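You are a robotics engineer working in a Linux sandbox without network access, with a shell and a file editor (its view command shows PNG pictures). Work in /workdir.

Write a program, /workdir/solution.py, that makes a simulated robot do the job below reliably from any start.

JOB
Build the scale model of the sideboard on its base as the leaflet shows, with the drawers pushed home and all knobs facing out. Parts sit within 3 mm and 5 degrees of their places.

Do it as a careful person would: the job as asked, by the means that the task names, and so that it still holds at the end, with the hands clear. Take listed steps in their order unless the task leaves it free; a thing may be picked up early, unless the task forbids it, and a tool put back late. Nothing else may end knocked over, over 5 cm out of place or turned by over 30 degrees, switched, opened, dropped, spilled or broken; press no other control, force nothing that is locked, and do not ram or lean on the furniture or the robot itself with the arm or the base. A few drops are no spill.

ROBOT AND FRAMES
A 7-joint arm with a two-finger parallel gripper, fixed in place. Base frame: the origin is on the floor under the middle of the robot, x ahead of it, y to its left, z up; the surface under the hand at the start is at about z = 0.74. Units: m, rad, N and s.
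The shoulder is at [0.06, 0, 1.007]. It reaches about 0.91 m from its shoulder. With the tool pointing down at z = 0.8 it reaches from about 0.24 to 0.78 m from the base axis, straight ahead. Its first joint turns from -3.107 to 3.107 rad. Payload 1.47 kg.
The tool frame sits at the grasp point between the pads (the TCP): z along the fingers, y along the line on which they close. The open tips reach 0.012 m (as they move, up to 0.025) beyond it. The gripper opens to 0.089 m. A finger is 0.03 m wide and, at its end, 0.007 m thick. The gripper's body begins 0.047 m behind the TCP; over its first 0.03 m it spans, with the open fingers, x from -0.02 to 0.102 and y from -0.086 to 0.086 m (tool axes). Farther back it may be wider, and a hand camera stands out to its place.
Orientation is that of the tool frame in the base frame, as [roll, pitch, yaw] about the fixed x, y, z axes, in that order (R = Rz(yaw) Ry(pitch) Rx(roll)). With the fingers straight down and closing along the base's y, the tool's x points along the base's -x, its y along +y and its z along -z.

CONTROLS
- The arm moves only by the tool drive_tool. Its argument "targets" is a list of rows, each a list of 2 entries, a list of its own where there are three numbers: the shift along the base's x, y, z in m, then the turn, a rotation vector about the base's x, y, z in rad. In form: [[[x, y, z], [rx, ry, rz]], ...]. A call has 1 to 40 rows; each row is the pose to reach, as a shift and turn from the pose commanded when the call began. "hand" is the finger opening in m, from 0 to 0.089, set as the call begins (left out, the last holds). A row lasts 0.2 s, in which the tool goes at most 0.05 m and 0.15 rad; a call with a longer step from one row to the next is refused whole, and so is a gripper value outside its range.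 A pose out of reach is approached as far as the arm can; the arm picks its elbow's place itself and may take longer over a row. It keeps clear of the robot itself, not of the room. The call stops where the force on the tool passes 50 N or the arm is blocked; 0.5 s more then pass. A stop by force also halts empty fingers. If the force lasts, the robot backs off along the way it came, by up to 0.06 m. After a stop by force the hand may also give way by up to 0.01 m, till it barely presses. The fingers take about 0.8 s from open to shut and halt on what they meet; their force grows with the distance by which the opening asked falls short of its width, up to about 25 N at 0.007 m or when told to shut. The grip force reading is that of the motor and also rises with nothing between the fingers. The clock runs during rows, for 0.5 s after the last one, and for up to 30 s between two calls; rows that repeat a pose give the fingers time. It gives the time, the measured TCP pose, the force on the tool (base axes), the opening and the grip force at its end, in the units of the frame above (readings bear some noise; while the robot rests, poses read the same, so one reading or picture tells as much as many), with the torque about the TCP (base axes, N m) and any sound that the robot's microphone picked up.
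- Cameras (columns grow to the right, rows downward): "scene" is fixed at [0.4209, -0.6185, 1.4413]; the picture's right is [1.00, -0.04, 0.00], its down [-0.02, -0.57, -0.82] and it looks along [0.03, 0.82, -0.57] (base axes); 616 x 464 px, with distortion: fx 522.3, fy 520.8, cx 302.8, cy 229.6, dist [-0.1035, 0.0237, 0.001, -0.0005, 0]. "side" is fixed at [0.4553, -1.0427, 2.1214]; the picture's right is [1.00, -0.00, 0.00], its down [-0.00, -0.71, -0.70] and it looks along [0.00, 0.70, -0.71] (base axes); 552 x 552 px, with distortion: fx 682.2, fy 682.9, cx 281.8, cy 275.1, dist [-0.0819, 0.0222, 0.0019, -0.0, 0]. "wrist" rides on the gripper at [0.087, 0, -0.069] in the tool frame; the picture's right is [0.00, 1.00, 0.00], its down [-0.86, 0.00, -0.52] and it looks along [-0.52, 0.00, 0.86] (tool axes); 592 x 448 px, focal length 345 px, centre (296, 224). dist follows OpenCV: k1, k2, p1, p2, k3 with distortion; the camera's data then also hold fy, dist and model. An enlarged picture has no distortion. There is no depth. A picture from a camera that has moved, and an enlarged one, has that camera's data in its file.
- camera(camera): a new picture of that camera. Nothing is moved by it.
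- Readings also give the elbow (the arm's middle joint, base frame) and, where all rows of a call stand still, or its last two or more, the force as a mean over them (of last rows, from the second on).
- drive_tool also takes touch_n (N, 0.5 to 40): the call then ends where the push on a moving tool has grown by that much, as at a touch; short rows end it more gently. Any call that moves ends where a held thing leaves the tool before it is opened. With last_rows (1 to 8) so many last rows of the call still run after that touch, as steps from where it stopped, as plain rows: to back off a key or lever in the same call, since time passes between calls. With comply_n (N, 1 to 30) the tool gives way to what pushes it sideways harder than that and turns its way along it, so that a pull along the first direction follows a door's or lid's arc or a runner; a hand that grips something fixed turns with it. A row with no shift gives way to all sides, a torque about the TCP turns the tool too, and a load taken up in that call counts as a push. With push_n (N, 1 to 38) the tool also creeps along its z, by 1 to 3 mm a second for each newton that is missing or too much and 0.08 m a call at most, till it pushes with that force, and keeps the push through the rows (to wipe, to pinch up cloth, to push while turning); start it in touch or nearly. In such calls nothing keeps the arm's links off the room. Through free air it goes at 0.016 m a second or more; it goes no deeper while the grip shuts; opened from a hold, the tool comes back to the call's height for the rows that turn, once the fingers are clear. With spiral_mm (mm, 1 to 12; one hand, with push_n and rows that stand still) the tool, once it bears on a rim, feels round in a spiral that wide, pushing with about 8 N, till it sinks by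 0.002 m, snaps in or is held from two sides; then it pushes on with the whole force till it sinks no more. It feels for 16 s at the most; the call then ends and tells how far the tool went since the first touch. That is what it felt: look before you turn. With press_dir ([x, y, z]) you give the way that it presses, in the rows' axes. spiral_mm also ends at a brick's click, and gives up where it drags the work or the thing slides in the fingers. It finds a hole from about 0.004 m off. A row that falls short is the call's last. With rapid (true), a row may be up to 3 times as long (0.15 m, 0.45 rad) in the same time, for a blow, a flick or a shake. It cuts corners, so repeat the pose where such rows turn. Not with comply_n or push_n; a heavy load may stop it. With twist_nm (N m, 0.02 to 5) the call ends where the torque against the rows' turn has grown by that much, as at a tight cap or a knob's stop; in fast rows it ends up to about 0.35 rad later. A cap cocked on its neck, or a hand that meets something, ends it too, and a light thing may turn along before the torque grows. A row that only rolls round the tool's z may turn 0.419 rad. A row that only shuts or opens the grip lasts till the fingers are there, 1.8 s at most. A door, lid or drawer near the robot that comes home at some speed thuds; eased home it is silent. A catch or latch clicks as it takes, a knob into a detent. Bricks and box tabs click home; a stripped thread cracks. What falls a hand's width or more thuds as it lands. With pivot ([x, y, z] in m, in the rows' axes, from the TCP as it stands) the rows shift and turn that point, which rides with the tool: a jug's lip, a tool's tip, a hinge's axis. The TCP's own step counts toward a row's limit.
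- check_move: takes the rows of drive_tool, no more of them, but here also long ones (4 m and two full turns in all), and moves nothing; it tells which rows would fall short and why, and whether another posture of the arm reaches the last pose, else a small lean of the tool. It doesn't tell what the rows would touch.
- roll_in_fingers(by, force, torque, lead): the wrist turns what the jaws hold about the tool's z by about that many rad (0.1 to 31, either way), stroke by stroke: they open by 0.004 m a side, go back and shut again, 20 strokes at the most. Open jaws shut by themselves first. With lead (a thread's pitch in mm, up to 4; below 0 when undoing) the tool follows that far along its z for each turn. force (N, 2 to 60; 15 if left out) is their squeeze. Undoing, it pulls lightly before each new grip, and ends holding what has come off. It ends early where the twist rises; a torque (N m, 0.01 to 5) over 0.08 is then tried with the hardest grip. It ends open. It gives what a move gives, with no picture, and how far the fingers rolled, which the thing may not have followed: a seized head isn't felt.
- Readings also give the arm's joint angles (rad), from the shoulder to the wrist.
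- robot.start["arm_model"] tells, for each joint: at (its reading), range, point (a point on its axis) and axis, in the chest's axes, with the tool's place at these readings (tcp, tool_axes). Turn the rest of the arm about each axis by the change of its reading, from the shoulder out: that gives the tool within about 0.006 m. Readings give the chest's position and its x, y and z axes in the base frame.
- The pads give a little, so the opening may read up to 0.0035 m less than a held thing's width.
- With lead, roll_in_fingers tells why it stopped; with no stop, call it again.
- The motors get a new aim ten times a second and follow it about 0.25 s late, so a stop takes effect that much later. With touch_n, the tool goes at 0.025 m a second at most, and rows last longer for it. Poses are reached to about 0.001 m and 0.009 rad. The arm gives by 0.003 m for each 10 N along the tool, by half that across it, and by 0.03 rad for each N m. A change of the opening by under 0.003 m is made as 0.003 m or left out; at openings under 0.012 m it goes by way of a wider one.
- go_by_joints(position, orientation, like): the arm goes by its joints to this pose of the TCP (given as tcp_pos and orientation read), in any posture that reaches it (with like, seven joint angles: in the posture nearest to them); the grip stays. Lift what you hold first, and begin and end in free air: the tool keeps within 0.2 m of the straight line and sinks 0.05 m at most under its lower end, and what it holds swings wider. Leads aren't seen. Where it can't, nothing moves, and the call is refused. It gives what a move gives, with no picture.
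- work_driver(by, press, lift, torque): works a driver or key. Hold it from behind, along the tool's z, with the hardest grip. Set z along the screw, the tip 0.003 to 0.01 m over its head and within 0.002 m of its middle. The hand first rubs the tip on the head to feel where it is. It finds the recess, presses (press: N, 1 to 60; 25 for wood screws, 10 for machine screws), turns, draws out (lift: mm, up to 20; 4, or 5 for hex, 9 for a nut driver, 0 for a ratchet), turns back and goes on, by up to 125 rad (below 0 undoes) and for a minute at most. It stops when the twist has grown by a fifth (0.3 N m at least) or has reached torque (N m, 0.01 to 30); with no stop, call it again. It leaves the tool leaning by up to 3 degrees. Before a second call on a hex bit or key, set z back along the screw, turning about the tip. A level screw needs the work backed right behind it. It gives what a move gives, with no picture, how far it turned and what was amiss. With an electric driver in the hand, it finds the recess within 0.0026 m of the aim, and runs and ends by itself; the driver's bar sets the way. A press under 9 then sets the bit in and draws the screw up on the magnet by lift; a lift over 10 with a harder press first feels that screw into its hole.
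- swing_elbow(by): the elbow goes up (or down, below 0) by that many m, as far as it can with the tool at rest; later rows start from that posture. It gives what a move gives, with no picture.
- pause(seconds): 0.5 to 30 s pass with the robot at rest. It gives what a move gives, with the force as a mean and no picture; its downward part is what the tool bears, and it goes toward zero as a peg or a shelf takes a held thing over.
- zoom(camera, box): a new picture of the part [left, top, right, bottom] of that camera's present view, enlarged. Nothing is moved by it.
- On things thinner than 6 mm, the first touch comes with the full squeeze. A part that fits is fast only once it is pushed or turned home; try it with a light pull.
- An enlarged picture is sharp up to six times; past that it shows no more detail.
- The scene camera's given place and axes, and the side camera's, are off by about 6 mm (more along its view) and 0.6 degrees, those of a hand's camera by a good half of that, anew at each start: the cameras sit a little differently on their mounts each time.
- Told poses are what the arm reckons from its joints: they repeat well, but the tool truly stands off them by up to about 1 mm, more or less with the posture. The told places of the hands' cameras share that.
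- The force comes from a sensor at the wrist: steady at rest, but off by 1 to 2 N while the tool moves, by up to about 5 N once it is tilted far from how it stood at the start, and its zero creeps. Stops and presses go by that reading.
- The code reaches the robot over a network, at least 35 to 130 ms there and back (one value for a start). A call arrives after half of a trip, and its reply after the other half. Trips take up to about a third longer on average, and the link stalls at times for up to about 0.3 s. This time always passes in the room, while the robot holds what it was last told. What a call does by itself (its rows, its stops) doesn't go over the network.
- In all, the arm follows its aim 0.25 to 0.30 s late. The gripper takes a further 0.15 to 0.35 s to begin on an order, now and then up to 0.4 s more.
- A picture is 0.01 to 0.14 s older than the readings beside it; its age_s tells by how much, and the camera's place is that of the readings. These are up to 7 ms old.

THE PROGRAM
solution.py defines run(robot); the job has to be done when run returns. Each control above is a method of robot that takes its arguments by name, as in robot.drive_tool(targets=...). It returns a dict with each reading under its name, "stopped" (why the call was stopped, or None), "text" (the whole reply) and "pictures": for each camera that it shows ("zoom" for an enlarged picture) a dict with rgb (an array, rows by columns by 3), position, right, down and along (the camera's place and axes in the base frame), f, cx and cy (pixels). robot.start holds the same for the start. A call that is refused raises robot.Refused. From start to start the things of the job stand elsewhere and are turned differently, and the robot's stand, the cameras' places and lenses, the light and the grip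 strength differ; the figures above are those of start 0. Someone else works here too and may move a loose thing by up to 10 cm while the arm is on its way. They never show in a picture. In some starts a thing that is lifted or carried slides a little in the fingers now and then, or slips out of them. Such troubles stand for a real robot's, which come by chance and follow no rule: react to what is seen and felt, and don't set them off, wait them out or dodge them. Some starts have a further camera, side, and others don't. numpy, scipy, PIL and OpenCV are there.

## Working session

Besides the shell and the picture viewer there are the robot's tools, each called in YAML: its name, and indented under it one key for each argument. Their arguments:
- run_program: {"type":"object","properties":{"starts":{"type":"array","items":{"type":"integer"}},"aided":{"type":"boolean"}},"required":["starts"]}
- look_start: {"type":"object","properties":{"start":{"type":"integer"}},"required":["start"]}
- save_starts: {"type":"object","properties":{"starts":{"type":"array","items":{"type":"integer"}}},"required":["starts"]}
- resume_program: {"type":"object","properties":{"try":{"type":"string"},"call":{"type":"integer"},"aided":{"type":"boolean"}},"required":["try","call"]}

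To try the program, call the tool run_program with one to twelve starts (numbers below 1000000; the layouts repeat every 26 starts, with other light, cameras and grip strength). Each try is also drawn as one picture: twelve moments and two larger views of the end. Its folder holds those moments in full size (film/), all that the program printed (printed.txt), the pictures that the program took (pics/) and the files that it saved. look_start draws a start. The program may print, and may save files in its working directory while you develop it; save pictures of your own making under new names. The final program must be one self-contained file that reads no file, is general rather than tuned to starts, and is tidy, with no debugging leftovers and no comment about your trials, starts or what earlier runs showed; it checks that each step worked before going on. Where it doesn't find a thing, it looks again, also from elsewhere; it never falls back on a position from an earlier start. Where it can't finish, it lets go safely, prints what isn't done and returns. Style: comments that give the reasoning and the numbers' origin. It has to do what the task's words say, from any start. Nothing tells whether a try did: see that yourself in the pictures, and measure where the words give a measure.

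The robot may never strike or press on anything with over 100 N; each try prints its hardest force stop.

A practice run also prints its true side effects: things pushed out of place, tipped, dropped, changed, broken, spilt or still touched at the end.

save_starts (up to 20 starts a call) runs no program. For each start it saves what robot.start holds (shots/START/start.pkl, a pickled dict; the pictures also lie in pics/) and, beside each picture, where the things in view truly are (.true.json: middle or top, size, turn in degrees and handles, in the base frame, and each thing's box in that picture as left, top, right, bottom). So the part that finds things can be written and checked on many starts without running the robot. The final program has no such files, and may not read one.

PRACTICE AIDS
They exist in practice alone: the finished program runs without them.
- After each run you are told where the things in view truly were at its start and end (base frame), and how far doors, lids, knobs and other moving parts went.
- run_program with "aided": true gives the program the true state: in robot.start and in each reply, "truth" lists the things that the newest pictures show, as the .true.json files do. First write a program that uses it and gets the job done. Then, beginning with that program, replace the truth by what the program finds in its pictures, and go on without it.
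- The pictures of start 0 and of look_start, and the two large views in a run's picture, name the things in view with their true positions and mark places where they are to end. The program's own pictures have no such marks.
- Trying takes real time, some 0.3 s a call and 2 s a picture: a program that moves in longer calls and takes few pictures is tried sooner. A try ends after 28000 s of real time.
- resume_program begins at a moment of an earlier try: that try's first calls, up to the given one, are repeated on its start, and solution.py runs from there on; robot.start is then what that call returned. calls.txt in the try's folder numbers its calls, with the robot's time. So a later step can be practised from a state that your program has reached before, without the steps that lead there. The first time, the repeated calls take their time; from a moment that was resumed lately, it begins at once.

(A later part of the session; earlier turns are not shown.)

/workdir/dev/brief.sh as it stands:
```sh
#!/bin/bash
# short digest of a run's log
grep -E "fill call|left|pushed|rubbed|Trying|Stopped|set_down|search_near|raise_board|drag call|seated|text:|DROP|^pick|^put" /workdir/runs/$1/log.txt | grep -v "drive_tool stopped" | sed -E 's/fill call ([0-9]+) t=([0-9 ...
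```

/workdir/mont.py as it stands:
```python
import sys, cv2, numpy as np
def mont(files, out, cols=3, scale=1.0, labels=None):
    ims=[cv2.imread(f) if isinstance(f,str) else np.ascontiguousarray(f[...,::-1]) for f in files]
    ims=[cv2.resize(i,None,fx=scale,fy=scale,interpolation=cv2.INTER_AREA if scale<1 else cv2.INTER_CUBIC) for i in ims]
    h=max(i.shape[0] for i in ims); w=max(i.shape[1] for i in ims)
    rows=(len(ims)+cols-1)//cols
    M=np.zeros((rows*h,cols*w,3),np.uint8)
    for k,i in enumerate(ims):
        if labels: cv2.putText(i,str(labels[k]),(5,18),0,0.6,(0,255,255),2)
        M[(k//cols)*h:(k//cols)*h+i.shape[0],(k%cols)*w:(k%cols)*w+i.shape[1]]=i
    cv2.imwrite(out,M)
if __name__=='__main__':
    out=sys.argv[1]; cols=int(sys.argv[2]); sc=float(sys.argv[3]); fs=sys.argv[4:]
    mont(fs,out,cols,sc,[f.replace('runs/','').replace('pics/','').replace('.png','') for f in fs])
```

View /workdir/v/e1.png

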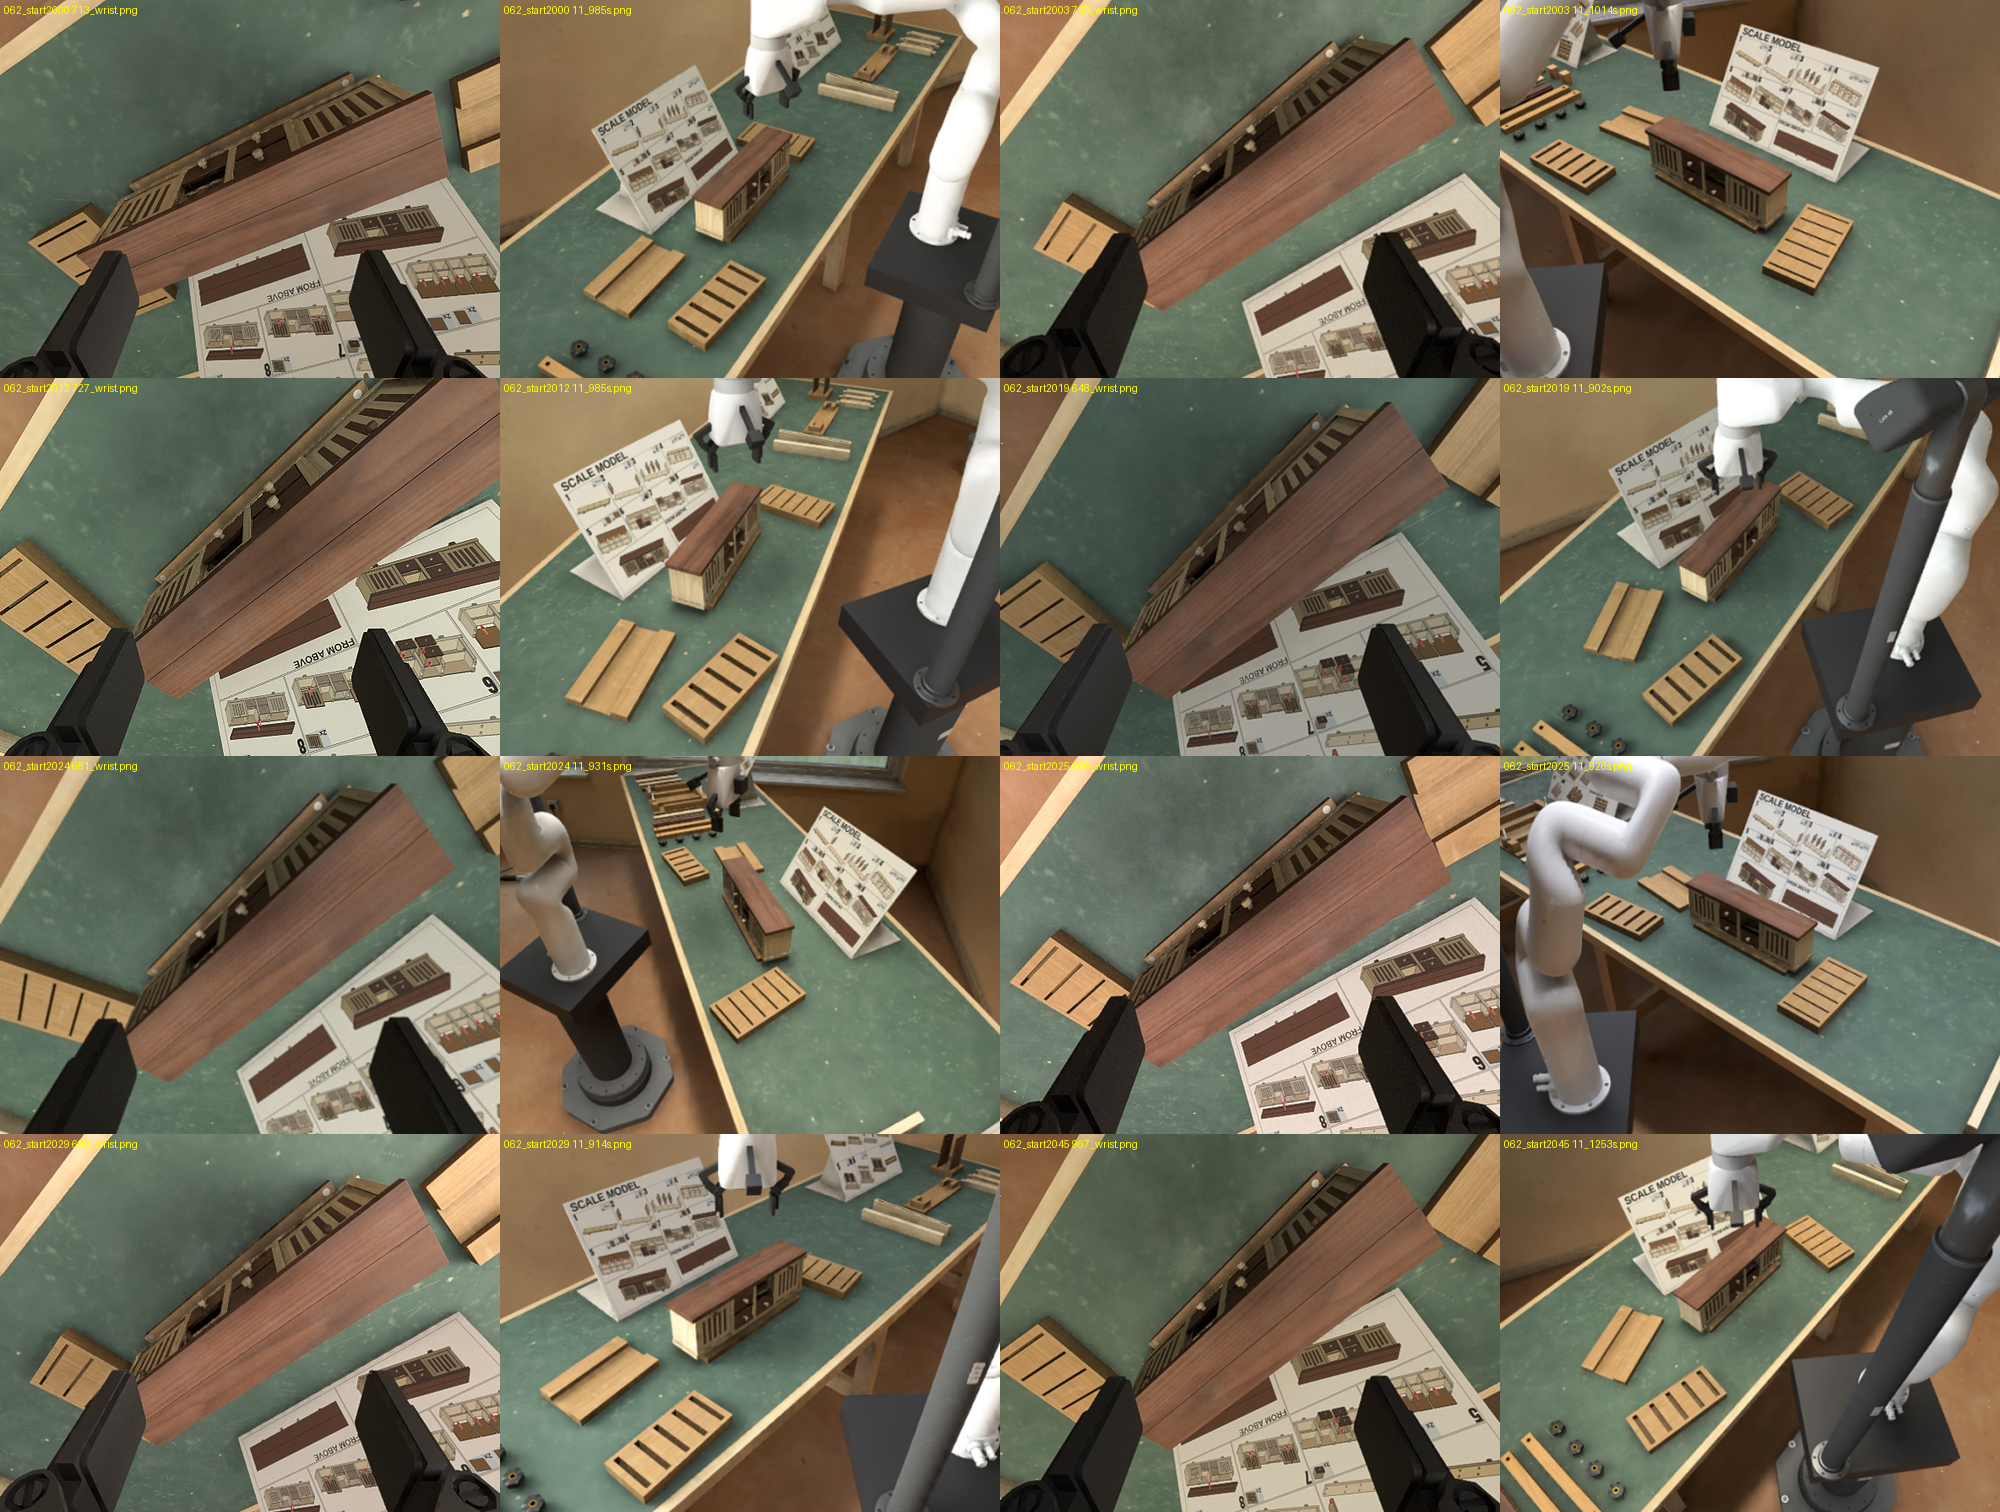

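```bash
cd /workdir; cat dev/b.sh; for d in runs/062_*; do echo == $d; grep -E "^(Trying|Leav|drag|raise|find_again|set_down)|(wide|narrow) shelf at" $d/log.txt | grep -v "cost 0.[04]0" | cut -c1-170; done
```

```text
#!/bin/bash
# digest of the fills that had trouble
for r in "$@"; do echo "== $r"; /workdir/dev/brief.sh $r 9000 'TRY|Stopped|raise_b|pick.*pick' | sed -E 's/; left [0-9.-]+ push \[[^]]*\]//g; s/; left [0-9.-]+ short \[[^]]*\]/;L/g; s/(;L)+/;L/g; s/(;seat [0-9./ a-z-]+)+/;seat/g; s/ call [0-9]+ t=[0-9]+ text: heard: [a-z, ]+;//g; s/ text: out of reach, approached as far as the arm can: row [0-9]+ \(row [0-9]+://g; s/ \(1 is at the shoulder\)[^)]*\)//g; s/ at its end//g;s/TRY: dropped.;//g; s/ Not in place.*//; s/can be taken so that it goes in its place/../g; s/(found@[0-9]+ False)[^;]*/\1/g; s/(found@[0-9]+) True ([0-9-]+)\.[0-9] ([0-9-]+)\.[0-9] ([0-9-]+)\.[0-9] /\1 \2 \3 \4/g; s/;put; left/ left/g; s/ cost / c/g; s/ proud [0-9.-]+//g; s/pick@[0-9]+ tilt [0-9]+ c[0-9.]+ w [0-9]+ d [0-9]+;DROP [a-z ]+ ([0-9]+) [0-9]+/DROP \1/g' | cut -c1-${W:-600}; done
== runs/062_start2000
pick call 184 t=299 cpu=53: wide shelf at (568.8 569.1 761.3 | -0.1 -0.0 -90.3) tilt 0 cost 0.90 w 56 d 10 tool [  48.  763.  780. -138.   12.  -13.]
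pick call 212 t=336 cpu=55: wide shelf at (665.2 566.6 761.5 | -0.1 0.1 -90.5) tilt 0 cost 3.25 w 56 d 12 tool [ 43. 825. 779.  45.  30. -34.]
pick call 235 t=364 cpu=56: wide shelf at (569.9 569.4 761.5 | 0.0 -0.1 -90.4) tilt 0 cost 0.90 w 56 d 10 tool [  48.  764.  780. -139.   12.  -14.]
pick call 288 t=441 cpu=59: narrow shelf at (664.2 457.6 761.8 | -0.7 -0.7 -90.4) tilt 1 cost 0.90 w 56 d 10 tool [  37.  758.  780. -127.   14.  -10.]
drag call 620 t=917 cpu=91: top plank by [-31.  -2.  -0.] turn 0 tool [ 20. 402. 776.  68.  -0.   0.]
== runs/062_start2003
pick call 206 t=336 cpu=51: wide shelf at (214.1 779.7 760.3 | -0.2 -0.0 -38.5) tilt 0 cost 3.25 w 56 d 12 tool [ 79. 792. 777.  61.  38. -24.]
pick call 306 t=466 cpu=56: narrow shelf at (299.7 711.5 760.7 | -0.2 -0.1 -38.5) tilt 0 cost 2.15 w 56 d 12 tool [  71.  748.  775. -110.    5.   -9.]
drag call 627 t=923 cpu=86: top plank by [-18. -23.  -1.] turn 0 tool [ 52. 439. 776. -90.   0.  -0.]
== runs/062_start2012
pick call 207 t=322 cpu=52: wide shelf at (181.6 777.5 761.6 | 0.0 -0.0 -41.2) tilt 0 cost 2.25 w 56 d 10 tool [ 81. 784. 781.  58.  38. -24.]
pick call 276 t=408 cpu=56: narrow shelf at (263.6 705.9 761.3 | 0.1 0.3 -41.1) tilt 0 cost 0.90 w 56 d 10 tool [  74.  734.  780. -115.   17.   -8.]
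== runs/062_start2019
pick call 214 t=345 cpu=53: wide shelf at (232.2 716.3 761.1 | 0.1 -0.1 -26.5) tilt 0 cost 1.40 w 56 d 12 tool [ 76. 735. 776.  77.   7.  -6.]
== runs/062_start2024
pick call 205 t=317 cpu=51: wide shelf at (247.5 760.1 760.5 | -0.2 0.2 -45.2) tilt 0 cost 2.65 w 56 d 12 tool [ 76. 781. 776.  57.  12. -15.]
pick call 258 t=394 cpu=55: narrow shelf at (325.0 682.7 760.4 | -0.2 0.0 -45.0) tilt 0 cost 0.90 w 56 d 10 tool [  69.  732.  779. -114.   16.   -7.]
drag call 582 t=863 cpu=86: top plank by [31. 32. -0.] turn 0 tool [ 46. 639. 775. -92.   0.  -0.]
== runs/062_start2025
pick call 202 t=314 cpu=51: wide shelf at (257.0 785.5 760.9 | -0.0 -0.2 -51.2) tilt 0 cost 3.25 w 56 d 12 tool [ 76. 806. 778.  51.  33. -30.]
pick call 278 t=414 cpu=55: narrow shelf at (325.4 700.7 760.9 | 0.0 -0.0 -51.2) tilt 0 cost 0.90 w 56 d 10 tool [  69.  749.  779. -120.   16.   -9.]
drag call 595 t=863 cpu=82: top plank by [-21. -21.  -0.] turn 0 tool [ 51. 493. 776. -94.   0.  -0.]
== runs/062_start2029
pick call 219 t=328 cpu=55: wide shelf at (214.2 780.4 761.7 | -0.2 0.0 -38.5) tilt 0 cost 3.25 w 56 d 12 tool [ 79. 793. 779.  61.  38. -24.]
pick call 291 t=426 cpu=59: narrow shelf at (300.6 711.3 761.6 | 0.0 0.1 -38.5) tilt 0 cost 2.15 w 56 d 12 tool [  71.  749.  776. -110.    5.   -9.]
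drag call 598 t=845 cpu=88: top plank by [-19. -23.  -0.] turn 0 tool [ 52. 440. 776. -90.   0.   0.]
== runs/062_start2045
pick call 224 t=374 cpu=61: wide shelf at (231.7 716.8 760.5 | 0.1 -0.1 -26.1) tilt 0 cost 1.40 w 56 d 12 tool [ 76. 735. 775.  77.   7.  -6.]
```

```bash
cd /workdir; grep -E "^(fill|pick|put|push|unfold)" runs/062_start2045/log.txt | cut -c1-110 | awk '{print}' | grep -E "^fill" | awk '{print $4,$7,$8}' | tr '\n' ';'; echo; awk '/^fill/{n++} {c[n]++} END{for(k=1;k<=n;k++) printf "%d ",c[k]; print ""}' runs/062_start2045/log.txt
```

```text
t=120 end lens;t=159 end lens;t=195 divider lens;t=231 divider lens;t=266 divider lens;t=301 wide shelf;t=338 wide shelf;t=409 narrow shelf;t=453 narrow shelf;t=502 wide backboard;t=544 wide backboard;t=584 narrow backboard;t=625 narrow backboard;t=671 drawer lens;t=718 drawer lens;t=774 drawer lens;t=830 door lens;t=888 door lens;t=1148 top plank;t=1181 top plank;
24 28 29 31 31 27 37 32 45 22 22 22 51 29 29 59 56 327 21 66 
```

```bash
cd /workdir; awk '/^fill/{n++} n==18' runs/062_start2045/log.txt | grep -v "look_round" | cut -c1-200 | head -120
```

```text
fill call 578 t=888 cpu=88: ===== door lens (-0.6 0.1 -3.4 | -0.1 0.5 -0.0)
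    #483 come_over locate DOOR pics [267] score 0.87 shown 110 d=(-1.0 -0.1 0.0 | -0.4 -0.0 0.0)
pick call 580 t=893 cpu=88: door at (487.6 13.3 792.9 | -0.7 0.3 -57.7) tilt 1 cost 0.00 w 4 d 16 tool [ -1. 440. 846. 123.  -1.   1.]
put call 584 t=900 cpu=88: (123.0 -35.0 44.5 | -0.0 -0.0 0.0) w=3.9 q=[ 0.4  0.1 -0.4  2.3  0.   0.8 -2.2]
    #487 look_in_hand refine DOOR pics [268, 269, 270] score 0.64 shown 422 d=(-0.4 -0.4 0.8 | -0.0 0.2 -0.0)
    #488 look_in_hand locate DOOR pics [268, 269, 270] score 0.70 shown 414 d=(4.3 -0.7 1.4 | 0.1 -1.0 -0.6)
    #489 look_in_hand locate DOOR pics [268, 269, 270] score 0.74 shown 426 d=(7.2 1.3 -2.0 | 0.3 -0.6 -0.3)
    #490 look_in_hand locate DOOR pics [268, 269, 270] score 0.70 shown 414 d=(4.3 -0.7 1.4 | 0.1 -1.0 -0.6)
    #491 look_in_hand locate DOOR pics [268, 269, 270] score 0.69 shown 417 d=(4.2 -0.7 1.5 | 0.2 -1.0 -0.7)
    #495 look_in_hand refine DOOR pics [271, 272, 273] score 0.79 shown 424 d=(-0.2 -0.3 0.5 | 0.1 0.6 0.3)
    #496 look_in_hand locate DOOR pics [271, 272, 273] score 0.79 shown 424 d=(-0.2 -0.3 0.5 | 0.1 0.6 0.3)
    #500 look_in_hand refine DOOR pics [274, 275, 276] score 0.78 shown 423 d=(-0.1 -0.1 0.1 | -0.0 -0.0 0.1)
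    #501 look_in_hand locate DOOR pics [274, 275, 276] score 0.80 shown 422 d=(-0.0 -0.1 0.0 | -0.0 0.3 0.1)
      call 598 t=914 drive_tool stopped: stopped in row 4: the force on the tool changed by as much as was asked; the commanded pose now lies on the row's line, as far along as the tool got F=[0.3, -0
  left 5.0 short [-0.1 -0.   0.7]
  left 5.0 push [-0.1  0.4  2.8]
    #505 look_in_hand refine DOOR pics [277, 278, 279] score 0.80 shown 421 d=(0.1 -0.0 0.1 | -0.0 0.2 0.0)
    #506 look_in_hand locate DOOR pics [277, 278, 279] score 0.80 shown 421 d=(0.1 -0.0 0.1 | -0.0 0.2 0.0)
    #510 look_in_hand refine DOOR pics [280, 281, 282] score 0.78 shown 422 d=(-0.1 -0.1 0.0 | -0.0 -0.0 -0.0)
    #511 look_in_hand locate DOOR pics [280, 281, 282] score 0.78 shown 422 d=(-0.1 -0.0 -0.1 | -0.1 0.3 -0.0)
      call 609 t=922 drive_tool stopped: stopped in row 3: the force on the tool changed by as much as was asked; the commanded pose now lies on the row's line, as far along as the tool got F=[0.4, -0
  left 4.8 short [-0.1  0.1  1. ]
  left 4.8 push [ 0.1 -0.4  4.3]
    #515 look_in_hand refine DOOR pics [283, 284, 285] score 0.78 shown 420 d=(0.2 -0.0 -0.1 | -0.1 0.2 0.0)
    #516 look_in_hand locate DOOR pics [283, 284, 285] score 0.78 shown 420 d=(0.2 -0.0 -0.2 | -0.1 0.2 0.0)
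      call 616 t=928 drive_tool stopped: stopped in row 4: the force on the tool changed by as much as was asked; the commanded pose now lies on the row's line, as far along as the tool got F=[0.3, -0
  left 5.2 short [ 0.3 -0.1  0.8]
  left 5.2 push [ 0.3 -0.6  3.2]
      call 619 t=931 drive_tool stopped: stopped in row 3: the force on the tool changed by as much as was asked; the commanded pose now lies on the row's line, as far along as the tool got F=[0.3, 0.
  left 5.0 short [0.1 0.1 0.3]
  left 5.0 push [ 0.4 -0.6  3.1]
      call 622 t=935 drive_tool stopped: stopped in row 4: the force on the tool changed by as much as was asked; the commanded pose now lies on the row's line, as far along as the tool got F=[0.7, 0.
  left 4.5 short [0.4 0.4 0.5]
  left 4.5 push [ 0.4 -0.4  3.3]
    #520 look_in_hand refine DOOR pics [286, 287, 288] score 0.77 shown 421 d=(-0.2 -0.0 0.2 | -0.0 0.1 -0.0)
    #521 look_in_hand locate DOOR pics [286, 287, 288] score 0.77 shown 431 d=(-0.1 -0.0 0.0 | -0.1 0.5 0.0)
      call 630 t=942 drive_tool stopped: stopped in row 3: the force on the tool changed by as much as was asked; the commanded pose now lies on the row's line, as far along as the tool got F=[0.6, -0
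  left 4.8 short [-0.   0.3  0.7]
  left 4.8 push [ 0.  -0.3  3.2]
    #525 look_in_hand refine DOOR pics [289, 290, 291] score 0.77 shown 430 d=(-0.0 -0.0 0.1 | -0.0 0.1 -0.0)
    #526 look_in_hand locate DOOR pics [289, 290, 291] score 0.77 shown 431 d=(0.1 0.0 -0.1 | -0.1 0.3 -0.0)
      call 637 t=948 drive_tool stopped: stopped in row 3: the force on the tool changed by as much as was asked; the commanded pose now lies on the row's line, as far along as the tool got F=[0.5, -0
  left 4.9 short [0.1 0.  0.7]
  left 4.9 push [0.1 0.2 3. ]
    #530 look_in_hand refine DOOR pics [292, 293, 294] score 0.78 shown 423 d=(0.0 0.1 -0.1 | 0.1 0.1 0.0)
    #531 look_in_hand locate DOOR pics [292, 293, 294] score 0.79 shown 424 d=(0.2 0.1 -0.3 | 0.1 0.6 0.0)
      call 644 t=954 drive_tool stopped: stopped in row 4: the force on the tool changed by as much as was asked; the commanded pose now lies on the row's line, as far along as the tool got F=[0.5, -0
  left 4.6 short [ 0.  -0.1  1. ]
  left 4.6 push [ 0.2 -0.6  3.3]
      call 647 t=957 drive_tool stopped: stopped in row 3: the force on the tool changed by as much as was asked; the commanded pose now lies on the row's line, as far along as the tool got F=[0.7, -0
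  left 4.5 short [0.1 0.1 0.5]
  left 4.5 push [ 0.1 -0.6  3. ]
      call 650 t=961 drive_tool stopped: stopped in row 4: the force on the tool changed by as much as was asked; the commanded pose now lies on the row's line, as far along as the tool got F=[0.4, 0.
  left 4.3 short [-0.2 -0.1  0.9]
  left 4.3 push [-0.1 -0.4  3.2]
    #535 look_in_hand refine DOOR pics [295, 296, 297] score 0.78 shown 431 d=(-0.1 -0.1 0.1 | -0.1 0.2 -0.0)
    #536 look_in_hand locate DOOR pics [295, 296, 297] score 0.78 shown 431 d=(-0.1 -0.1 0.1 | -0.1 0.2 -0.0)
    #540 look_in_hand refine DOOR pics [298, 299, 300] score 0.79 shown 420 d=(0.0 0.1 0.1 | 0.1 -0.0 0.1)
    #541 look_in_hand locate DOOR pics [298, 299, 300] score 0.81 shown 420 d=(0.1 0.1 -0.1 | 0.1 0.3 0.0)
      call 662 t=970 drive_tool stopped: stopped in row 3: the force on the tool changed by as much as was asked; the commanded pose now lies on the row's line, as far along as the tool got F=[0.6, 0.
  left 4.7 short [-0.   0.1  0.6]
  left 4.7 push [ 0.1 -0.3  3.2]
    #545 look_in_hand refine DOOR pics [301, 302, 303] score 0.78 shown 429 d=(-0.1 -0.1 -0.0 | -0.0 0.1 -0.1)
    #546 look_in_hand locate DOOR pics [301, 302, 303] score 0.79 shown 419 d=(-0.1 -0.1 0.1 | -0.0 -0.2 -0.1)
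      call 669 t=976 drive_tool stopped: stopped in row 4: the force on the tool changed by as much as was asked; the commanded pose now lies on the row's line, as far along as the tool got F=[0.7, 0.
  left 4.8 short [0.1 0.3 0.8]
  left 4.8 push [ 0.4 -0.2  3.1]
      call 672 t=980 drive_tool stopped: stopped in row 4: the force on the tool changed by as much as was asked; the commanded pose now lies on the row's line, as far along as the tool got F=[0.5, -0
  left 4.4 short [0.1 0.  1. ]
  left 4.4 push [ 0.3 -0.4  3.3]
      call 675 t=983 drive_tool stopped: stopped in row 3: the force on the tool changed by as much as was asked; the commanded pose now lies on the row's line, as far along as the tool got F=[0.8, -0
  left 4.5 short [0.4 0.1 0.6]
  left 4.5 push [ 0.6 -0.4  3.2]
    #550 look_in_hand refine DOOR pics [304, 305, 306] score 0.80 shown 423 d=(-0.0 0.1 -0.0 | 0.1 0.1 0.0)
    #551 look_in_hand locate DOOR pics [304, 305, 306] score 0.80 shown 421 d=(-0.0 0.1 -0.0 | 0.1 0.2 0.1)
    #555 look_in_hand refine DOOR pics [307, 308, 309] score 0.77 shown 422 d=(-0.1 -0.0 0.1 | 0.0 0.0 -0.0)
    #556 look_in_hand locate DOOR pics [307, 308, 309] score 0.78 shown 421 d=(0.0 -0.0 -0.0 | -0.0 0.3 -0.0)
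      call 687 t=992 drive_tool stopped: stopped in row 4: the force on the tool changed by as much as was asked; the commanded pose now lies on the row's line, as far along as the tool got F=[0.8, -0
  left 4.9 short [0.4 0.1 1.1]
  left 4.9 push [ 0.4 -0.3  3.3]
      call 690 t=996 drive_tool stopped: stopped in row 3: the force on the tool changed by as much as was asked; the commanded pose now lies on the row's line, as far along as the tool got F=[0.5, -0
  left 4.8 short [ 0.  -0.   0.7]
  left 4.8 push [-0.1 -0.6  3.5]
      call 693 t=999 drive_tool stopped: stopped in row 4: the force on the tool changed by as much as was asked; the commanded pose now lies on the row's line, as far along as the tool got F=[0.4, -0
  left 4.7 short [ 0.  -0.1  1. ]
  left 4.7 push [ 0.  -0.6  3.3]
    #560 look_in_hand refine DOOR pics [310, 311, 312] score 0.79 shown 420 d=(-0.1 -0.0 0.1 | -0.0 0.1 -0.0)
    #561 look_in_hand locate DOOR pics [310, 311, 312] score 0.79 shown 421 d=(0.0 0.0 -0.0 | -0.1 0.6 0.0)
      call 701 t=1006 drive_tool stopped: stopped in row 4: the force on the tool changed by as much as was asked; the commanded pose now lies on the row's line, as far along as the tool got F=[0.7, -
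  left 5.0 short [-0.1  0.1  0.9]
  left 5.0 push [ 0.  -0.3  3.4]
    #565 look_in_hand refine DOOR pics [313, 314, 315] score 0.77 shown 420 d=(-0.1 -0.0 0.0 | -0.0 0.1 0.0)
    #566 look_in_hand locate DOOR pics [313, 314, 315] score 0.78 shown 421 d=(-0.0 -0.0 -0.1 | -0.1 0.4 0.1)
      call 708 t=1012 drive_tool stopped: stopped in row 4: the force on the tool changed by as much as was asked; the commanded pose now lies on the row's line, as far along as the tool got F=[0.4, -
  left 4.7 short [ 0.1 -0.3  1. ]
  left 4.7 push [ 0.3 -0.6  3.2]
      call 711 t=1016 drive_tool stopped: stopped in row 4: the force on the tool changed by as much as was asked; the commanded pose now lies on the row's line, as far along as the tool got F=[0.6, -
  left 4.8 short [0.1 0.  0.5]
  left 4.8 push [ 0.1 -0.4  3.1]
    #570 look_in_hand refine DOOR pics [316, 317, 318] score 0.77 shown 420 d=(-0.1 -0.0 0.0 | -0.0 0.1 -0.0)
    #571 look_in_hand locate DOOR pics [316, 317, 318] score 0.77 shown 420 d=(-0.1 -0.0 0.0 | -0.0 0.1 -0.0)
    #575 look_in_hand refine DOOR pics [319, 320, 321] score 0.79 shown 420 d=(0.1 0.0 -0.0 | 0.1 -0.1 -0.0)
    #576 look_in_hand locate DOOR pics [319, 320, 321] score 0.79 shown 420 d=(0.1 0.0 -0.0 | 0.1 -0.1 -0.0)
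      call 722 t=1025 drive_tool stopped: stopped in row 4: the force on the tool changed by as much as was asked; the commanded pose now lies on the row's line, as far along as the tool got F=[0.8, -
  left 4.8 short [0.4 0.1 1. ]
  left 4.8 push [0.1 0.2 3.2]
    #580 look_in_hand refine DOOR pics [322, 323, 324] score 0.80 shown 423 d=(-0.1 0.1 0.1 | 0.0 0.1 0.0)
    #581 look_in_hand locate DOOR pics [322, 323, 324] score 0.80 shown 423 d=(-0.1 0.0 0.1 | 0.0 0.2 0.0)
      call 729 t=1031 drive_tool stopped: stopped in row 4: the force on the tool changed by as much as was asked; the commanded pose now lies on the row's line, as far along as the tool got F=[0.5, -
  left 4.8 short [ 0.3 -0.1  0.8]
  left 4.8 push [ 0.5 -0.5  3.1]
      call 732 t=1034 drive_tool stopped: stopped in row 4: the force on the tool changed by as much as was asked; the commanded pose now lies on the row's line, as far along as the tool got F=[0.5, 0
  left 4.7 short [-0.   0.1  0.6]
  left 4.7 push [ 0.4 -0.2  3.2]
      call 735 t=1038 drive_tool stopped: stopped in row 4: the force on the tool changed by as much as was asked; the commanded pose now lies on the row's line, as far along as the tool got F=[0.5, -
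  left 4.5 short [ 0.4 -0.2  0.8]
  left 4.5 push [ 0.4 -0.5  3.2]
    #585 look_in_hand refine DOOR pics [325, 326, 327] score 0.79 shown 421 d=(-0.2 -0.0 0.1 | -0.1 0.1 -0.0)
    #586 look_in_hand locate DOOR pics [325, 326, 327] score 0.79 shown 421 d=(-0.2 -0.0 0.1 | -0.1 0.1 -0.0)
      call 743 t=1045 drive_tool stopped: stopped in row 4: the force on the tool changed by as much as was asked; the commanded pose now lies on the row's line, as far along as the tool got F=[0.4, -
```

```bash
cd /workdir; awk '/^fill/{n++} n==18' runs/062_start2045/log.txt | grep -v "look_round" | cut -c1-170 | tail -n +121 | grep -v "drive_tool stopped" | tail -42; awk '/^fill/{n++} n==18' runs/062_start2045/log.txt | sed -n 1,12p | cut -c1-150; cat dev/rec.py dev/show.py | head -80
```

```text
  left 4.1 short [0.1 0.3 0.6]
  left 4.1 push [ 0.5 -0.2  3. ]
  left -0.3 short [ 0.3  0.6 -0.1]
  left -0.6 short [0.4 0.1 0.9]
    #640 look_at_seat locate DOOR pics [358, 359, 360] score 0.74 shown 442 d=(0.2 0.1 0.1 | -0.1 0.4 0.2)
  seated: [0.2 0.1 0.1] 0.5 0.74/442 proud 0.5
    #641 shown_in refine DRAWER pics [361, 362, 363] score 0.87 shown 65 d=(0.3 0.1 0.3 | -0.8 -0.1 -0.5)
  review drawer 0.87 66
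    #642 shown_in refine DRAWER pics [361, 362, 363] score 0.89 shown 211 d=(-0.1 0.2 0.1 | -0.0 0.2 0.1)
  review drawer 0.89 211
    #643 shown_in refine DRAWER pics [361, 362, 363] score 0.88 shown 80 d=(-0.2 -0.3 -0.3 | 0.0 -0.0 -0.4)
  review drawer 0.88 80
    #644 shown_in refine WIDE_BOARD pics [361, 362, 363] score 0.98 shown 73 d=(0.3 0.3 0.5 | -0.2 0.1 0.3)
  review wide backboard 0.98 73
    #645 shown_in refine WIDE_BOARD pics [361, 362, 363] score 0.98 shown 59 d=(0.2 -0.0 0.6 | 0.0 -0.0 0.0)
  review wide backboard 0.98 60
    #646 shown_in refine NARROW_BOARD pics [361, 362, 363] score 0.98 shown 62 d=(0.3 0.4 0.6 | -0.3 0.0 0.0)
  review narrow backboard 0.98 62
    #647 shown_in refine NARROW_BOARD pics [361, 362, 363] score 0.97 shown 62 d=(0.1 0.1 0.6 | -0.1 0.3 -0.3)
  review narrow backboard 0.97 63
    #648 shown_in refine DOOR pics [361, 362, 363] score 0.82 shown 474 d=(-0.5 0.2 0.2 | 0.1 0.1 -0.0)
  review door 0.82 474
    #649 shown_in refine DOOR pics [361, 362, 363] score 0.85 shown 506 d=(-2.9 -0.2 0.7 | -0.1 0.1 0.1)
  review door 0.85 506
    #650 shown_in refine WIDE_SHELF pics [361, 362, 363] score 0.78 shown 53 d=(0.2 0.8 -0.1 | 0.2 0.3 0.1)
  review wide shelf 0.78 54
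    #651 shown_in refine WIDE_SHELF pics [361, 362, 363] score 0.91 shown 39 d=(-0.4 0.0 -0.1 | 0.0 0.2 -0.0)
  review wide shelf 0.91 39
    #652 shown_in refine NARROW_SHELF pics [361, 362, 363] score 0.00 shown 0 d=(-0.0 0.0 0.0 | -0.0 -0.0 0.0)
  review narrow shelf 0.00 0
    #653 shown_in refine NARROW_SHELF pics [361, 362, 363] score 0.80 shown 72 d=(-0.5 -0.0 -0.0 | 0.3 -0.0 0.0)
  review narrow shelf 0.80 73
    #654 shown_in refine DIVIDER pics [361, 362, 363] score 0.78 shown 393 d=(-0.5 0.2 0.1 | 0.2 -0.4 -0.2)
  review divider 0.78 394
    #655 shown_in refine END pics [361, 362, 363] score 0.75 shown 223 d=(0.5 -0.2 -0.2 | -0.1 0.5 0.0)
  review end 0.75 223
    #656 shown_in refine DIVIDER pics [361, 362, 363] score 0.83 shown 281 d=(-0.4 0.5 0.1 | 0.1 -0.2 -0.1)
  review divider 0.83 282
    #657 shown_in refine END pics [361, 362, 363] score 0.72 shown 326 d=(-0.3 0.5 -0.0 | -0.0 -0.2 0.1)
  review end 0.72 327
    #658 shown_in refine DIVIDER pics [361, 362, 363] score 0.85 shown 314 d=(-0.5 0.5 0.0 | 0.0 -0.2 -0.1)
  review divider 0.85 315
fill call 578 t=888 cpu=88: ===== door lens (-0.6 0.1 -3.4 | -0.1 0.5 -0.0)
    #483 come_over locate DOOR pics [267] score 0.87 shown 110 d=(-1.0 -0.1 0.0 | -0.4 -0.0 0.0)
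pick call 580 t=893 cpu=88: door at (487.6 13.3 792.9 | -0.7 0.3 -57.7) tilt 1 cost 0.00 w 4 d 16 tool [ -1. 440. 846. 123.  -1.   1.]
put call 584 t=900 cpu=88: (123.0 -35.0 44.5 | -0.0 -0.0 0.0) w=3.9 q=[ 0.4  0.1 -0.4  2.3  0.   0.8 -2.2]
    #484 look_round refine guide pics [268] score 0.85 shown 161 d=(-0.2 0.4 -0.2 | -0.0 0.0 -0.1)
    #485 look_round refine guide pics [269] score 0.53 shown 320 d=(-0.4 -0.3 -0.0 | -0.0 -0.0 -0.0)
    #486 look_round refine guide pics [270] score 0.96 shown 387 d=(-0.3 0.3 -0.1 | -0.0 0.0 -0.0)
    #487 look_in_hand refine DOOR pics [268, 269, 270] score 0.64 shown 422 d=(-0.4 -0.4 0.8 | -0.0 0.2 -0.0)
    #488 look_in_hand locate DOOR pics [268, 269, 270] score 0.70 shown 414 d=(4.3 -0.7 1.4 | 0.1 -1.0 -0.6)
    #489 look_in_hand locate DOOR pics [268, 269, 270] score 0.74 shown 426 d=(7.2 1.3 -2.0 | 0.3 -0.6 -0.3)
    #490 look_in_hand locate DOOR pics [268, 269, 270] score 0.70 shown 414 d=(4.3 -0.7 1.4 | 0.1 -1.0 -0.6)
    #491 look_in_hand locate DOOR pics [268, 269, 270] score 0.69 shown 417 d=(4.2 -0.7 1.5 | 0.2 -1.0 -0.7)
from dev.lib import *
def loadrec(run):
    R=pickle.load(open(f'/workdir/runs/{run}/rec.pkl','rb'))
    lenses=[Lens() for l in R['lenses']]
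    for l,o in zip(lenses,R['lenses']): l.offset=o
    class L:
        def __getitem__(s,i):
            d=R['views'][i]; t=d['told']
            v=View(dict(rgb=cv2.imdecode(d['png'],1),f=d['f'],cx=d['c'][0],cy=d['c'][1],right=t[:3,0],down=t[:3,1],along=t[:3,2],position=t[:3,3]/1000),lenses[d['lens']],unplain(d['robot'])); v.number=i
            return v
        def __len__(s): return len(R['views'])
        def of(s,r):
            vs=[s[i] for i in r['views']]
            for v,t in zip(vs,r['tolds']): v.told=t
            return vs
    return L(),R['rec'],R
def unplain(x):
    if isinstance(x,tuple) and x and isinstance(x[0],str):
        if x[0]=='Solids': return Solids(*x[1:])
        s=Shape.__new__(Shape); s.solids=unplain(x[1]); s.points,s.tangents,s.normals,s.chamfers,s.weights=[a.astype(float) for a in x[2:]]
        return s
    return x
def shape_of(r):
    if r['shape']=='guide': return unplain(r['guide'])
    g=globals()[r['shape']]
    return g if isinstance(g,Shape) else g.shape
def blockers_of(r): return [unplain(x) for x in r['args'] if isinstance(x,tuple) and isinstance(x[0],str)][0]
if __name__=='__main__':
    run=sys.argv[1]; V,rec,R=loadrec(run)
    ims=[]
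    for a in sys.argv[2:]:
        if a[0]=='r':
            r=rec[int(a[1:])]
            ims+=[draw(v,[Thing(shape_of(r),r['frame'])],1,blockers_of(r)) for v in V.of(r)[-3:]]
        else: ims.append(V[int(a)].image.astype(np.uint8))
    ims=[cv2.resize(i,(592,448)) for i in ims]
    mont(ims,'v/a.png',min(3,len(ims)) if len(ims)!=4 else 2,1.0 if len(ims)<=6 else 0.8)
import pickle,cv2,numpy as np,sys,glob
sys.path.insert(0,'/workdir')
from mont import mont
L=pickle.load(open(glob.glob('/workdir/runs/%s_*/log.pkl'%sys.argv[1])[0],'rb'))
idx=eval(sys.argv[2]) if len(sys.argv)>2 else range(len(L))
mont([np.ascontiguousarray(L[i][1]['rgb'][:,:,::-1]) for i in idx],'/workdir/v/a.png',int(sys.argv[3]) if len(sys.argv)>3 else 3,float(sys.argv[4]) if len(sys.argv)>4 else 1,[f'{i} {L[i][0]}' for i in idx])
```

```bash
cd /workdir; sed -n 150,390p src/b_vision.py
```

```text
    @property
    def evidence(self):
        """Borne edges count for the fit and missed ones against it; chance bears out up to half."""
        return self.shown * (self.score - 0.55)


def leeway(x, y, z, about_x, about_y, about_z):
    """Spreads of a pose in mm and degrees, as a vector in mm and radians."""
    return np.r_[x, y, z, np.radians([about_x, about_y, about_z])]


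def refine(views, shape, start, spread, blockers, pivot=None, reaches=(2.0, 1.0, 0.6), calibrate=False):
    """Moves the shape until its edges lie on those in the pictures.

    spread is how far it may be from start, along and about the axes of pivot (the robot's axes
    at the shape's origin by default). With calibrate, the camera's seat is fitted as well.
    """
    pivot = pose(start[:3, 3]) if pivot is None else pivot
    seat = leeway(5, 5, 5, 0.6, 0.6, 0.6) if calibrate else np.full(6, 1e-6)
    prior = np.diag(1 / np.r_[spread, seat] ** 2)
    lens, first_seat = views[0].lens, views[0].lens.offset
    change, frame = np.zeros(12), start
    for reach in reaches:
        found = []
        for view in views:
            points, normals, weights = view.edges(shape, frame, blockers)
            if len(points) > 3:
                seen = apply(inverse(view.camera) @ frame, points)
                found.append((view, points, normals, weights, *view.crossings(seen, normals, reach)))
        if not found:
            return Fit(start)
        for width in reach * np.array([0.6, 0.5, 0.4, 0.3, 0.25]):
            normal, right, borne, shown = prior.copy(), -prior @ change, 0.0, 0.0
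            for view, points, normals, weights, places, strengths in found:
                seen = apply(inverse(view.camera) @ frame, points)
                pixel = seen[:, 2:] / view.focal
                misses = (places - (view.pixels(seen) * normals).sum(1, keepdims=True)) * pixel
                trust = strengths / (1 + (misses / np.maximum(width, 0.7 * pixel)) ** 2) ** 2
                pick = np.arange(len(points)), trust.argmax(1)
                # Errors along one edge are alike, so each point is given a generous 0.3 mm.
                weight = weights * trust[pick] / (0.3 ** 2 + pixel[:, 0] ** 2)
                slope = np.c_[normals, -(normals * seen[:, :2]).sum(1) / seen[:, 2]]
                pivoted = slope @ (inverse(view.camera) @ pivot)[:3, :3]
                lever = apply(inverse(pivot) @ frame, points) - change[:3]
                rows = np.c_[pivoted, np.cross(lever, pivoted), -slope, -np.cross(seen, slope)]
                normal += rows.T @ (weight[:, None] * rows)
                right += rows.T @ (weight * misses[pick])
                hit = (np.abs(misses) < np.maximum(0.4, pixel)) * np.minimum(1.0, 2 * strengths)
                borne, shown = borne + weights @ hit.max(1), shown + weights.sum()
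            change += np.linalg.solve(normal, right)
            frame = pivot @ pose(change[:3], change[3:6]) @ inverse(pivot) @ start
            if calibrate:
                lens.offset = first_seat @ pose(change[6:9], change[9:])
    return Fit(frame, borne / shown, shown)


def search(views, shape, start, spans, blockers, pivot=None, step=1.0, keep=3):
    """Tries a grid of poses within spans of start (as in refine) and gives the best distinct ones."""
    pivot = pose(start[:3, 3]) if pivot is None else pivot
    to_pivot = inverse(pivot) @ start
    seen = [(view, *view.edges(shape, start, blockers)) for view in views]
    seen = [entry for entry in seen if len(entry[1]) > 3]
    if not seen:
        return []
    lever = np.linalg.norm(apply(to_pivot, np.concatenate([entry[1] for entry in seen])), axis=1)
    steps = np.r_[[step] * 3, [1.5 * step / np.percentile(lever, 85)] * 3]
    grids = [s * np.arange(-int(span / s), int(span / s) + 1) for span, s in zip(spans, steps)]
    shifts = np.array(list(itertools.product(*grids[:3])))
    turns = np.array(list(itertools.product(*grids[3:])))
    scores = np.zeros((len(turns), len(shifts)))
    for view, *edges in seen:
        points, normals, weights = (column[::len(edges[0]) // 250 + 1] for column in edges)
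        to_camera = inverse(view.camera) @ pivot
        points = apply(to_pivot, points)
        shrink = min(1.0, 1.3 / step * np.median(apply(to_camera, points)[:, 2]) / view.focal)
        field = edge_field(cv2.resize(view.image, None, fx=shrink, fy=shrink, interpolation=cv2.INTER_AREA))
        wanted = doubled(normals) * weights[:, None]
        for k, turn in enumerate(turns):
            moved = apply(to_camera @ pose(turn=turn), points) + (shifts @ to_camera[:3, :3].T)[:, None]
            where = ((view.pixels(moved) + 0.5) * shrink - 0.5).astype(np.float32)
            scores[k] += np.einsum("snk,nk->s", cv2.remap(field, where, None, cv2.INTER_LINEAR), wanted)
    best = []
    for index in np.argsort(-scores, axis=None)[:300]:
        change = np.r_[shifts[index % len(shifts)], turns[index // len(shifts)]]
        if len(best) < keep and all(np.abs((change - other) / steps).max() > 2.5 for other in best):
            best.append(change)
    return [pivot @ pose(change[:3], change[3:]) @ to_pivot for change in best]


def locate(views, shape, start, spans, spread, blockers, pivot=None, step=1.0):
    """Search, then refine; gives the fit that the pictures bear out best."""
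    guesses = search(views, shape, start, spans, blockers, pivot, step)
    fits = [refine(views, shape, guess, spread, blockers, pivot, (2 * step, 1.0, 0.6)) for guess in guesses]
    return max(fits, key=lambda fit: fit.score, default=Fit(start))


class Strays:
    """The edges in a set of views that none of the known things accounts for."""

    def __init__(self, views, middle, known):
        self.views, self.fields, self.scales, self.known = views, [], [], solids_of(known)
        for view in views:
            # At 1.5 mm a pixel, a board's two faces still have an edge each.
            scale = min(1.0, np.linalg.norm(middle - view.camera[:3, 3]) / view.focal / 1.5)
            field = edge_field(cv2.resize(view.image, None, fx=scale, fy=scale, interpolation=cv2.INTER_AREA))
            explained = np.zeros(field.shape[:2], np.uint8)
            for thing in known:
                points = view.edges(thing.shape, thing.frame, self.known)[0]
                for pixel in (view.pixels(apply(inverse(view.camera) @ thing.frame, points)) + 0.5) * scale:
                    cv2.circle(explained, pixel.astype(int).tolist(), 2, 1, -1)
            self.fields.append(field * (explained == 0)[..., None])
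            self.scales.append(scale)

    def sample(self, points, blur):
        """For each view: its camera's axes, the points as it sees them, and the edge field there."""
        for view, field, scale in zip(self.views, self.fields, self.scales):
            seen = apply(inverse(view.camera), points)
            where = ((view.pixels(seen) + 0.5) * scale - 0.5).astype(np.float32)
            blurred = cv2.GaussianBlur(field, (0, 0), blur)
            yield view.camera[:3, :3], seen, cv2.remap(blurred, where, None, cv2.INTER_LINEAR)

    def lines(self, points, count):
        """Those of the points that most surely lie on an edge, and its direction at each.

        An edge in a picture puts the true one in a plane through the camera. On a true edge the
        planes of all views share one direction.
        """
        spread = 0.0
        for axes, seen, value in self.sample(points, 0.5):
            angle = np.arctan2(value[..., 1], value[..., 0]) / 2
            normals = np.dstack([np.cos(angle), np.sin(angle)])
            planes = np.dstack([normals, -(normals * seen[..., :2]).sum(2) / seen[..., 2]]) @ axes.T
            weights = np.linalg.norm(value, axis=2) / (planes ** 2).sum(2)
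            spread = spread + np.einsum("mn,mni,mnj->mnij", weights, planes, planes)
        spread, points = spread.reshape(-1, 3, 3), points.reshape(-1, 3)
        strong = np.argsort(-np.trace(spread, axis1=1, axis2=2))[:10 * count]
        strong = strong[~self.known.grown(1.0).contain(points[strong])]
        sizes, directions = np.linalg.eigh(spread[strong])
        best = np.argsort(sizes @ (10, -2, -1))[:count]
        return points[strong[best]], directions[best, :, 0]

    def support(self, shape, turns, shifts, blur):
        """How well a box lies on them at each pose. It needs edges that run two ways, in several views."""
        sample = np.linspace(0, len(shape.points) - 1, 64).astype(int)
        axes, total = turns.as_matrix().transpose(0, 2, 1), 0.0
        for camera, seen, value in self.sample(shape.points[sample] @ axes + shifts[:, None], blur):
            ahead = shape.tangents[sample] @ axes @ camera
            along = ahead[..., :2] - seen[..., :2] * ahead[..., 2:] / seen[..., 2:]
            total = total - (value * doubled(along)).sum(2) / ((along ** 2).sum(2) + 0.05)
        ways = np.sqrt(np.maximum(total, 0) ** 2 @ shape.tangents[sample])
        return ways.sum(1) ** 2 - (ways ** 2).sum(1)

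    def poses(self, shape, low, high, allowed):
        """Likely poses of a box that lies any way round between the corners low and high.

        Each first guess has one of its edges on a found line. The better ones climb by small changes.
        """
        random = np.random.default_rng(0)
        points, directions = self.lines(random.uniform(low, high, (800, 1000, 3)), 3000)
        found, edge = random.integers(len(points), size=60000), random.integers(len(shape.points), size=60000)
        tangents, directions = shape.tangents[edge], directions[found]
        between = np.cross(tangents, directions)
        between *= (np.arccos((tangents * directions).sum(1)) / np.linalg.norm(between, axis=1))[:, None]
        about_line = directions * random.uniform(0, 2 * np.pi, (len(found), 1))
        turns = Rotation.from_rotvec(about_line) * Rotation.from_rotvec(between)
        shifts = points[found] - turns.apply(shape.points[edge])
        for keep, brood, blur, step in ((1500, 1, 2.0, 0), (300, 20, 1.6, 5), (100, 60, 1.2, 4),
                                        (40, 100, 0.8, 3), (40, 100, 0.6, 1.5)):
            parents = np.repeat(np.arange(len(shifts)), brood)
            # Steps come in all sizes, and the first child of each parent is its copy.
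            size = step * random.uniform(size=(len(parents), 1)) * (np.arange(len(parents)) % brood > 0)[:, None]
            turns = turns[parents] * Rotation.from_rotvec(size * random.normal(0, 0.025, (len(parents), 3)))
            shifts = shifts[parents] + size * random.normal(size=(len(parents), 3))
            scores = np.concatenate([self.support(shape, turns[k:k + 6000], shifts[k:k + 6000], blur)
                                     for k in range(0, len(shifts), 6000)]).reshape(-1, brood)
            fittest, chosen = brood * np.arange(len(scores)) + scores.argmax(1), []
            for k in fittest[np.argsort(-scores.max(1))]:
                crowd = (np.linalg.norm(shifts[chosen] - shifts[k], axis=1) < 8).sum()
                if crowd <= keep // 100 and allowed(pose(shifts[k], turns[int(k)].as_rotvec())):
                    chosen.append(k)
                    if len(chosen) == keep:
                        break
            if not chosen:
                return []
            turns, shifts = turns[chosen], shifts[chosen]
        return [pose(shift, turn) for shift, turn in zip(shifts, turns.as_rotvec())]


class Plan:
    """A rectangle of the bench in which shapes are looked for at any place and heading."""

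    PIXEL = 2.0

    def __init__(self, views, frame, xs, ys):
        self.views, self.frame, self.fields = views, frame, {}
        self.size = (int((xs[1] - xs[0]) / self.PIXEL), int((ys[1] - ys[0]) / self.PIXEL))
        self.ground = np.c_[self.PIXEL * frame[:2, :2], apply(frame, (xs[0], ys[0], 0))[:2]]

    def field(self, height):
        """Edges at this height agree between the views; those at other heights smear out."""
        if height not in self.fields:
            plans = [view.plan(self.ground, self.size, height) for view in self.views]
            total = sum(edge_field(image) * valid[..., None] for image, valid in plans)
            count = np.maximum(sum(valid for _, valid in plans), 1)[..., None]
            self.fields[height] = cv2.GaussianBlur((total / count).astype(np.float32), (0, 0), 0.8)
        return self.fields[height]

    def candidates(self, shape, rest, count, headings=360):
        """The likeliest poses of the shape when it rests as in rest, by the edges of its top faces."""
        points, tangents = apply(rest, shape.points), shape.tangents @ rest[:3, :3].T
        above = apply(rest, shape.points + 0.25 * shape.normals.sum(1))
        top = ((shape.normals @ rest[2, :3]).max(1) > 0.4) & (np.abs(tangents[:, 2]) < 0.2)
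        top &= ~shape.solids.at(rest).hide(above, above + 500 * Z) & (points[:, 2] > TABLE + 2)
        levels = []
        while top.any() and len(levels) < 2:
            level = max((top & (np.abs(points[:, 2] - z) < 5.5) for z in np.unique(points[top, 2].round())), key=np.sum)
            if not levels or level.sum() > 0.3 * levels[0].sum():
                levels.append(level)
            top &= ~level
        radius = np.linalg.norm(points[:, :2], axis=1).max()
        half = int(radius / self.PIXEL) + 2
        best, best_heading = np.full(self.size[::-1], -1.0), np.zeros(self.size[::-1])
        for angle in np.linspace(0, headings, int(np.radians(headings) * radius / 4.0), endpoint=False):
            turn, score = spin(Z, angle)[:2, :2], 0.0
            for level in levels:
                kernel = np.zeros((2 * half + 1, 2 * half + 1, 2), np.float32)
                cells = np.round(points[level, :2] @ turn.T / self.PIXEL).astype(int) + half
                np.add.at(kernel, (cells[:, 1], cells[:, 0]), -doubled(tangents[level, :2] @ turn.T))
                field = self.field(round(np.median(points[level, 2])))
                score = score + sum(cv2.filter2D(field[..., k], -1, kernel[..., k], borderType=cv2.BORDER_CONSTANT)
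                                    for k in (0, 1))
            best_heading[score > best] = angle
            best = np.maximum(best, score)
        peaks = np.argwhere((best == cv2.dilate(best, np.ones((7, 7)))) & (best > 0))
        peaks = sorted(peaks, key=lambda peak: -best[tuple(peak)])[:count]
        offset = heading(self.frame[:3, 0])
        return [pose((*self.ground @ (column, row, 1), 0)) @ spin(Z, offset + best_heading[row, column]) @ rest
                for row, column in peaks]
```

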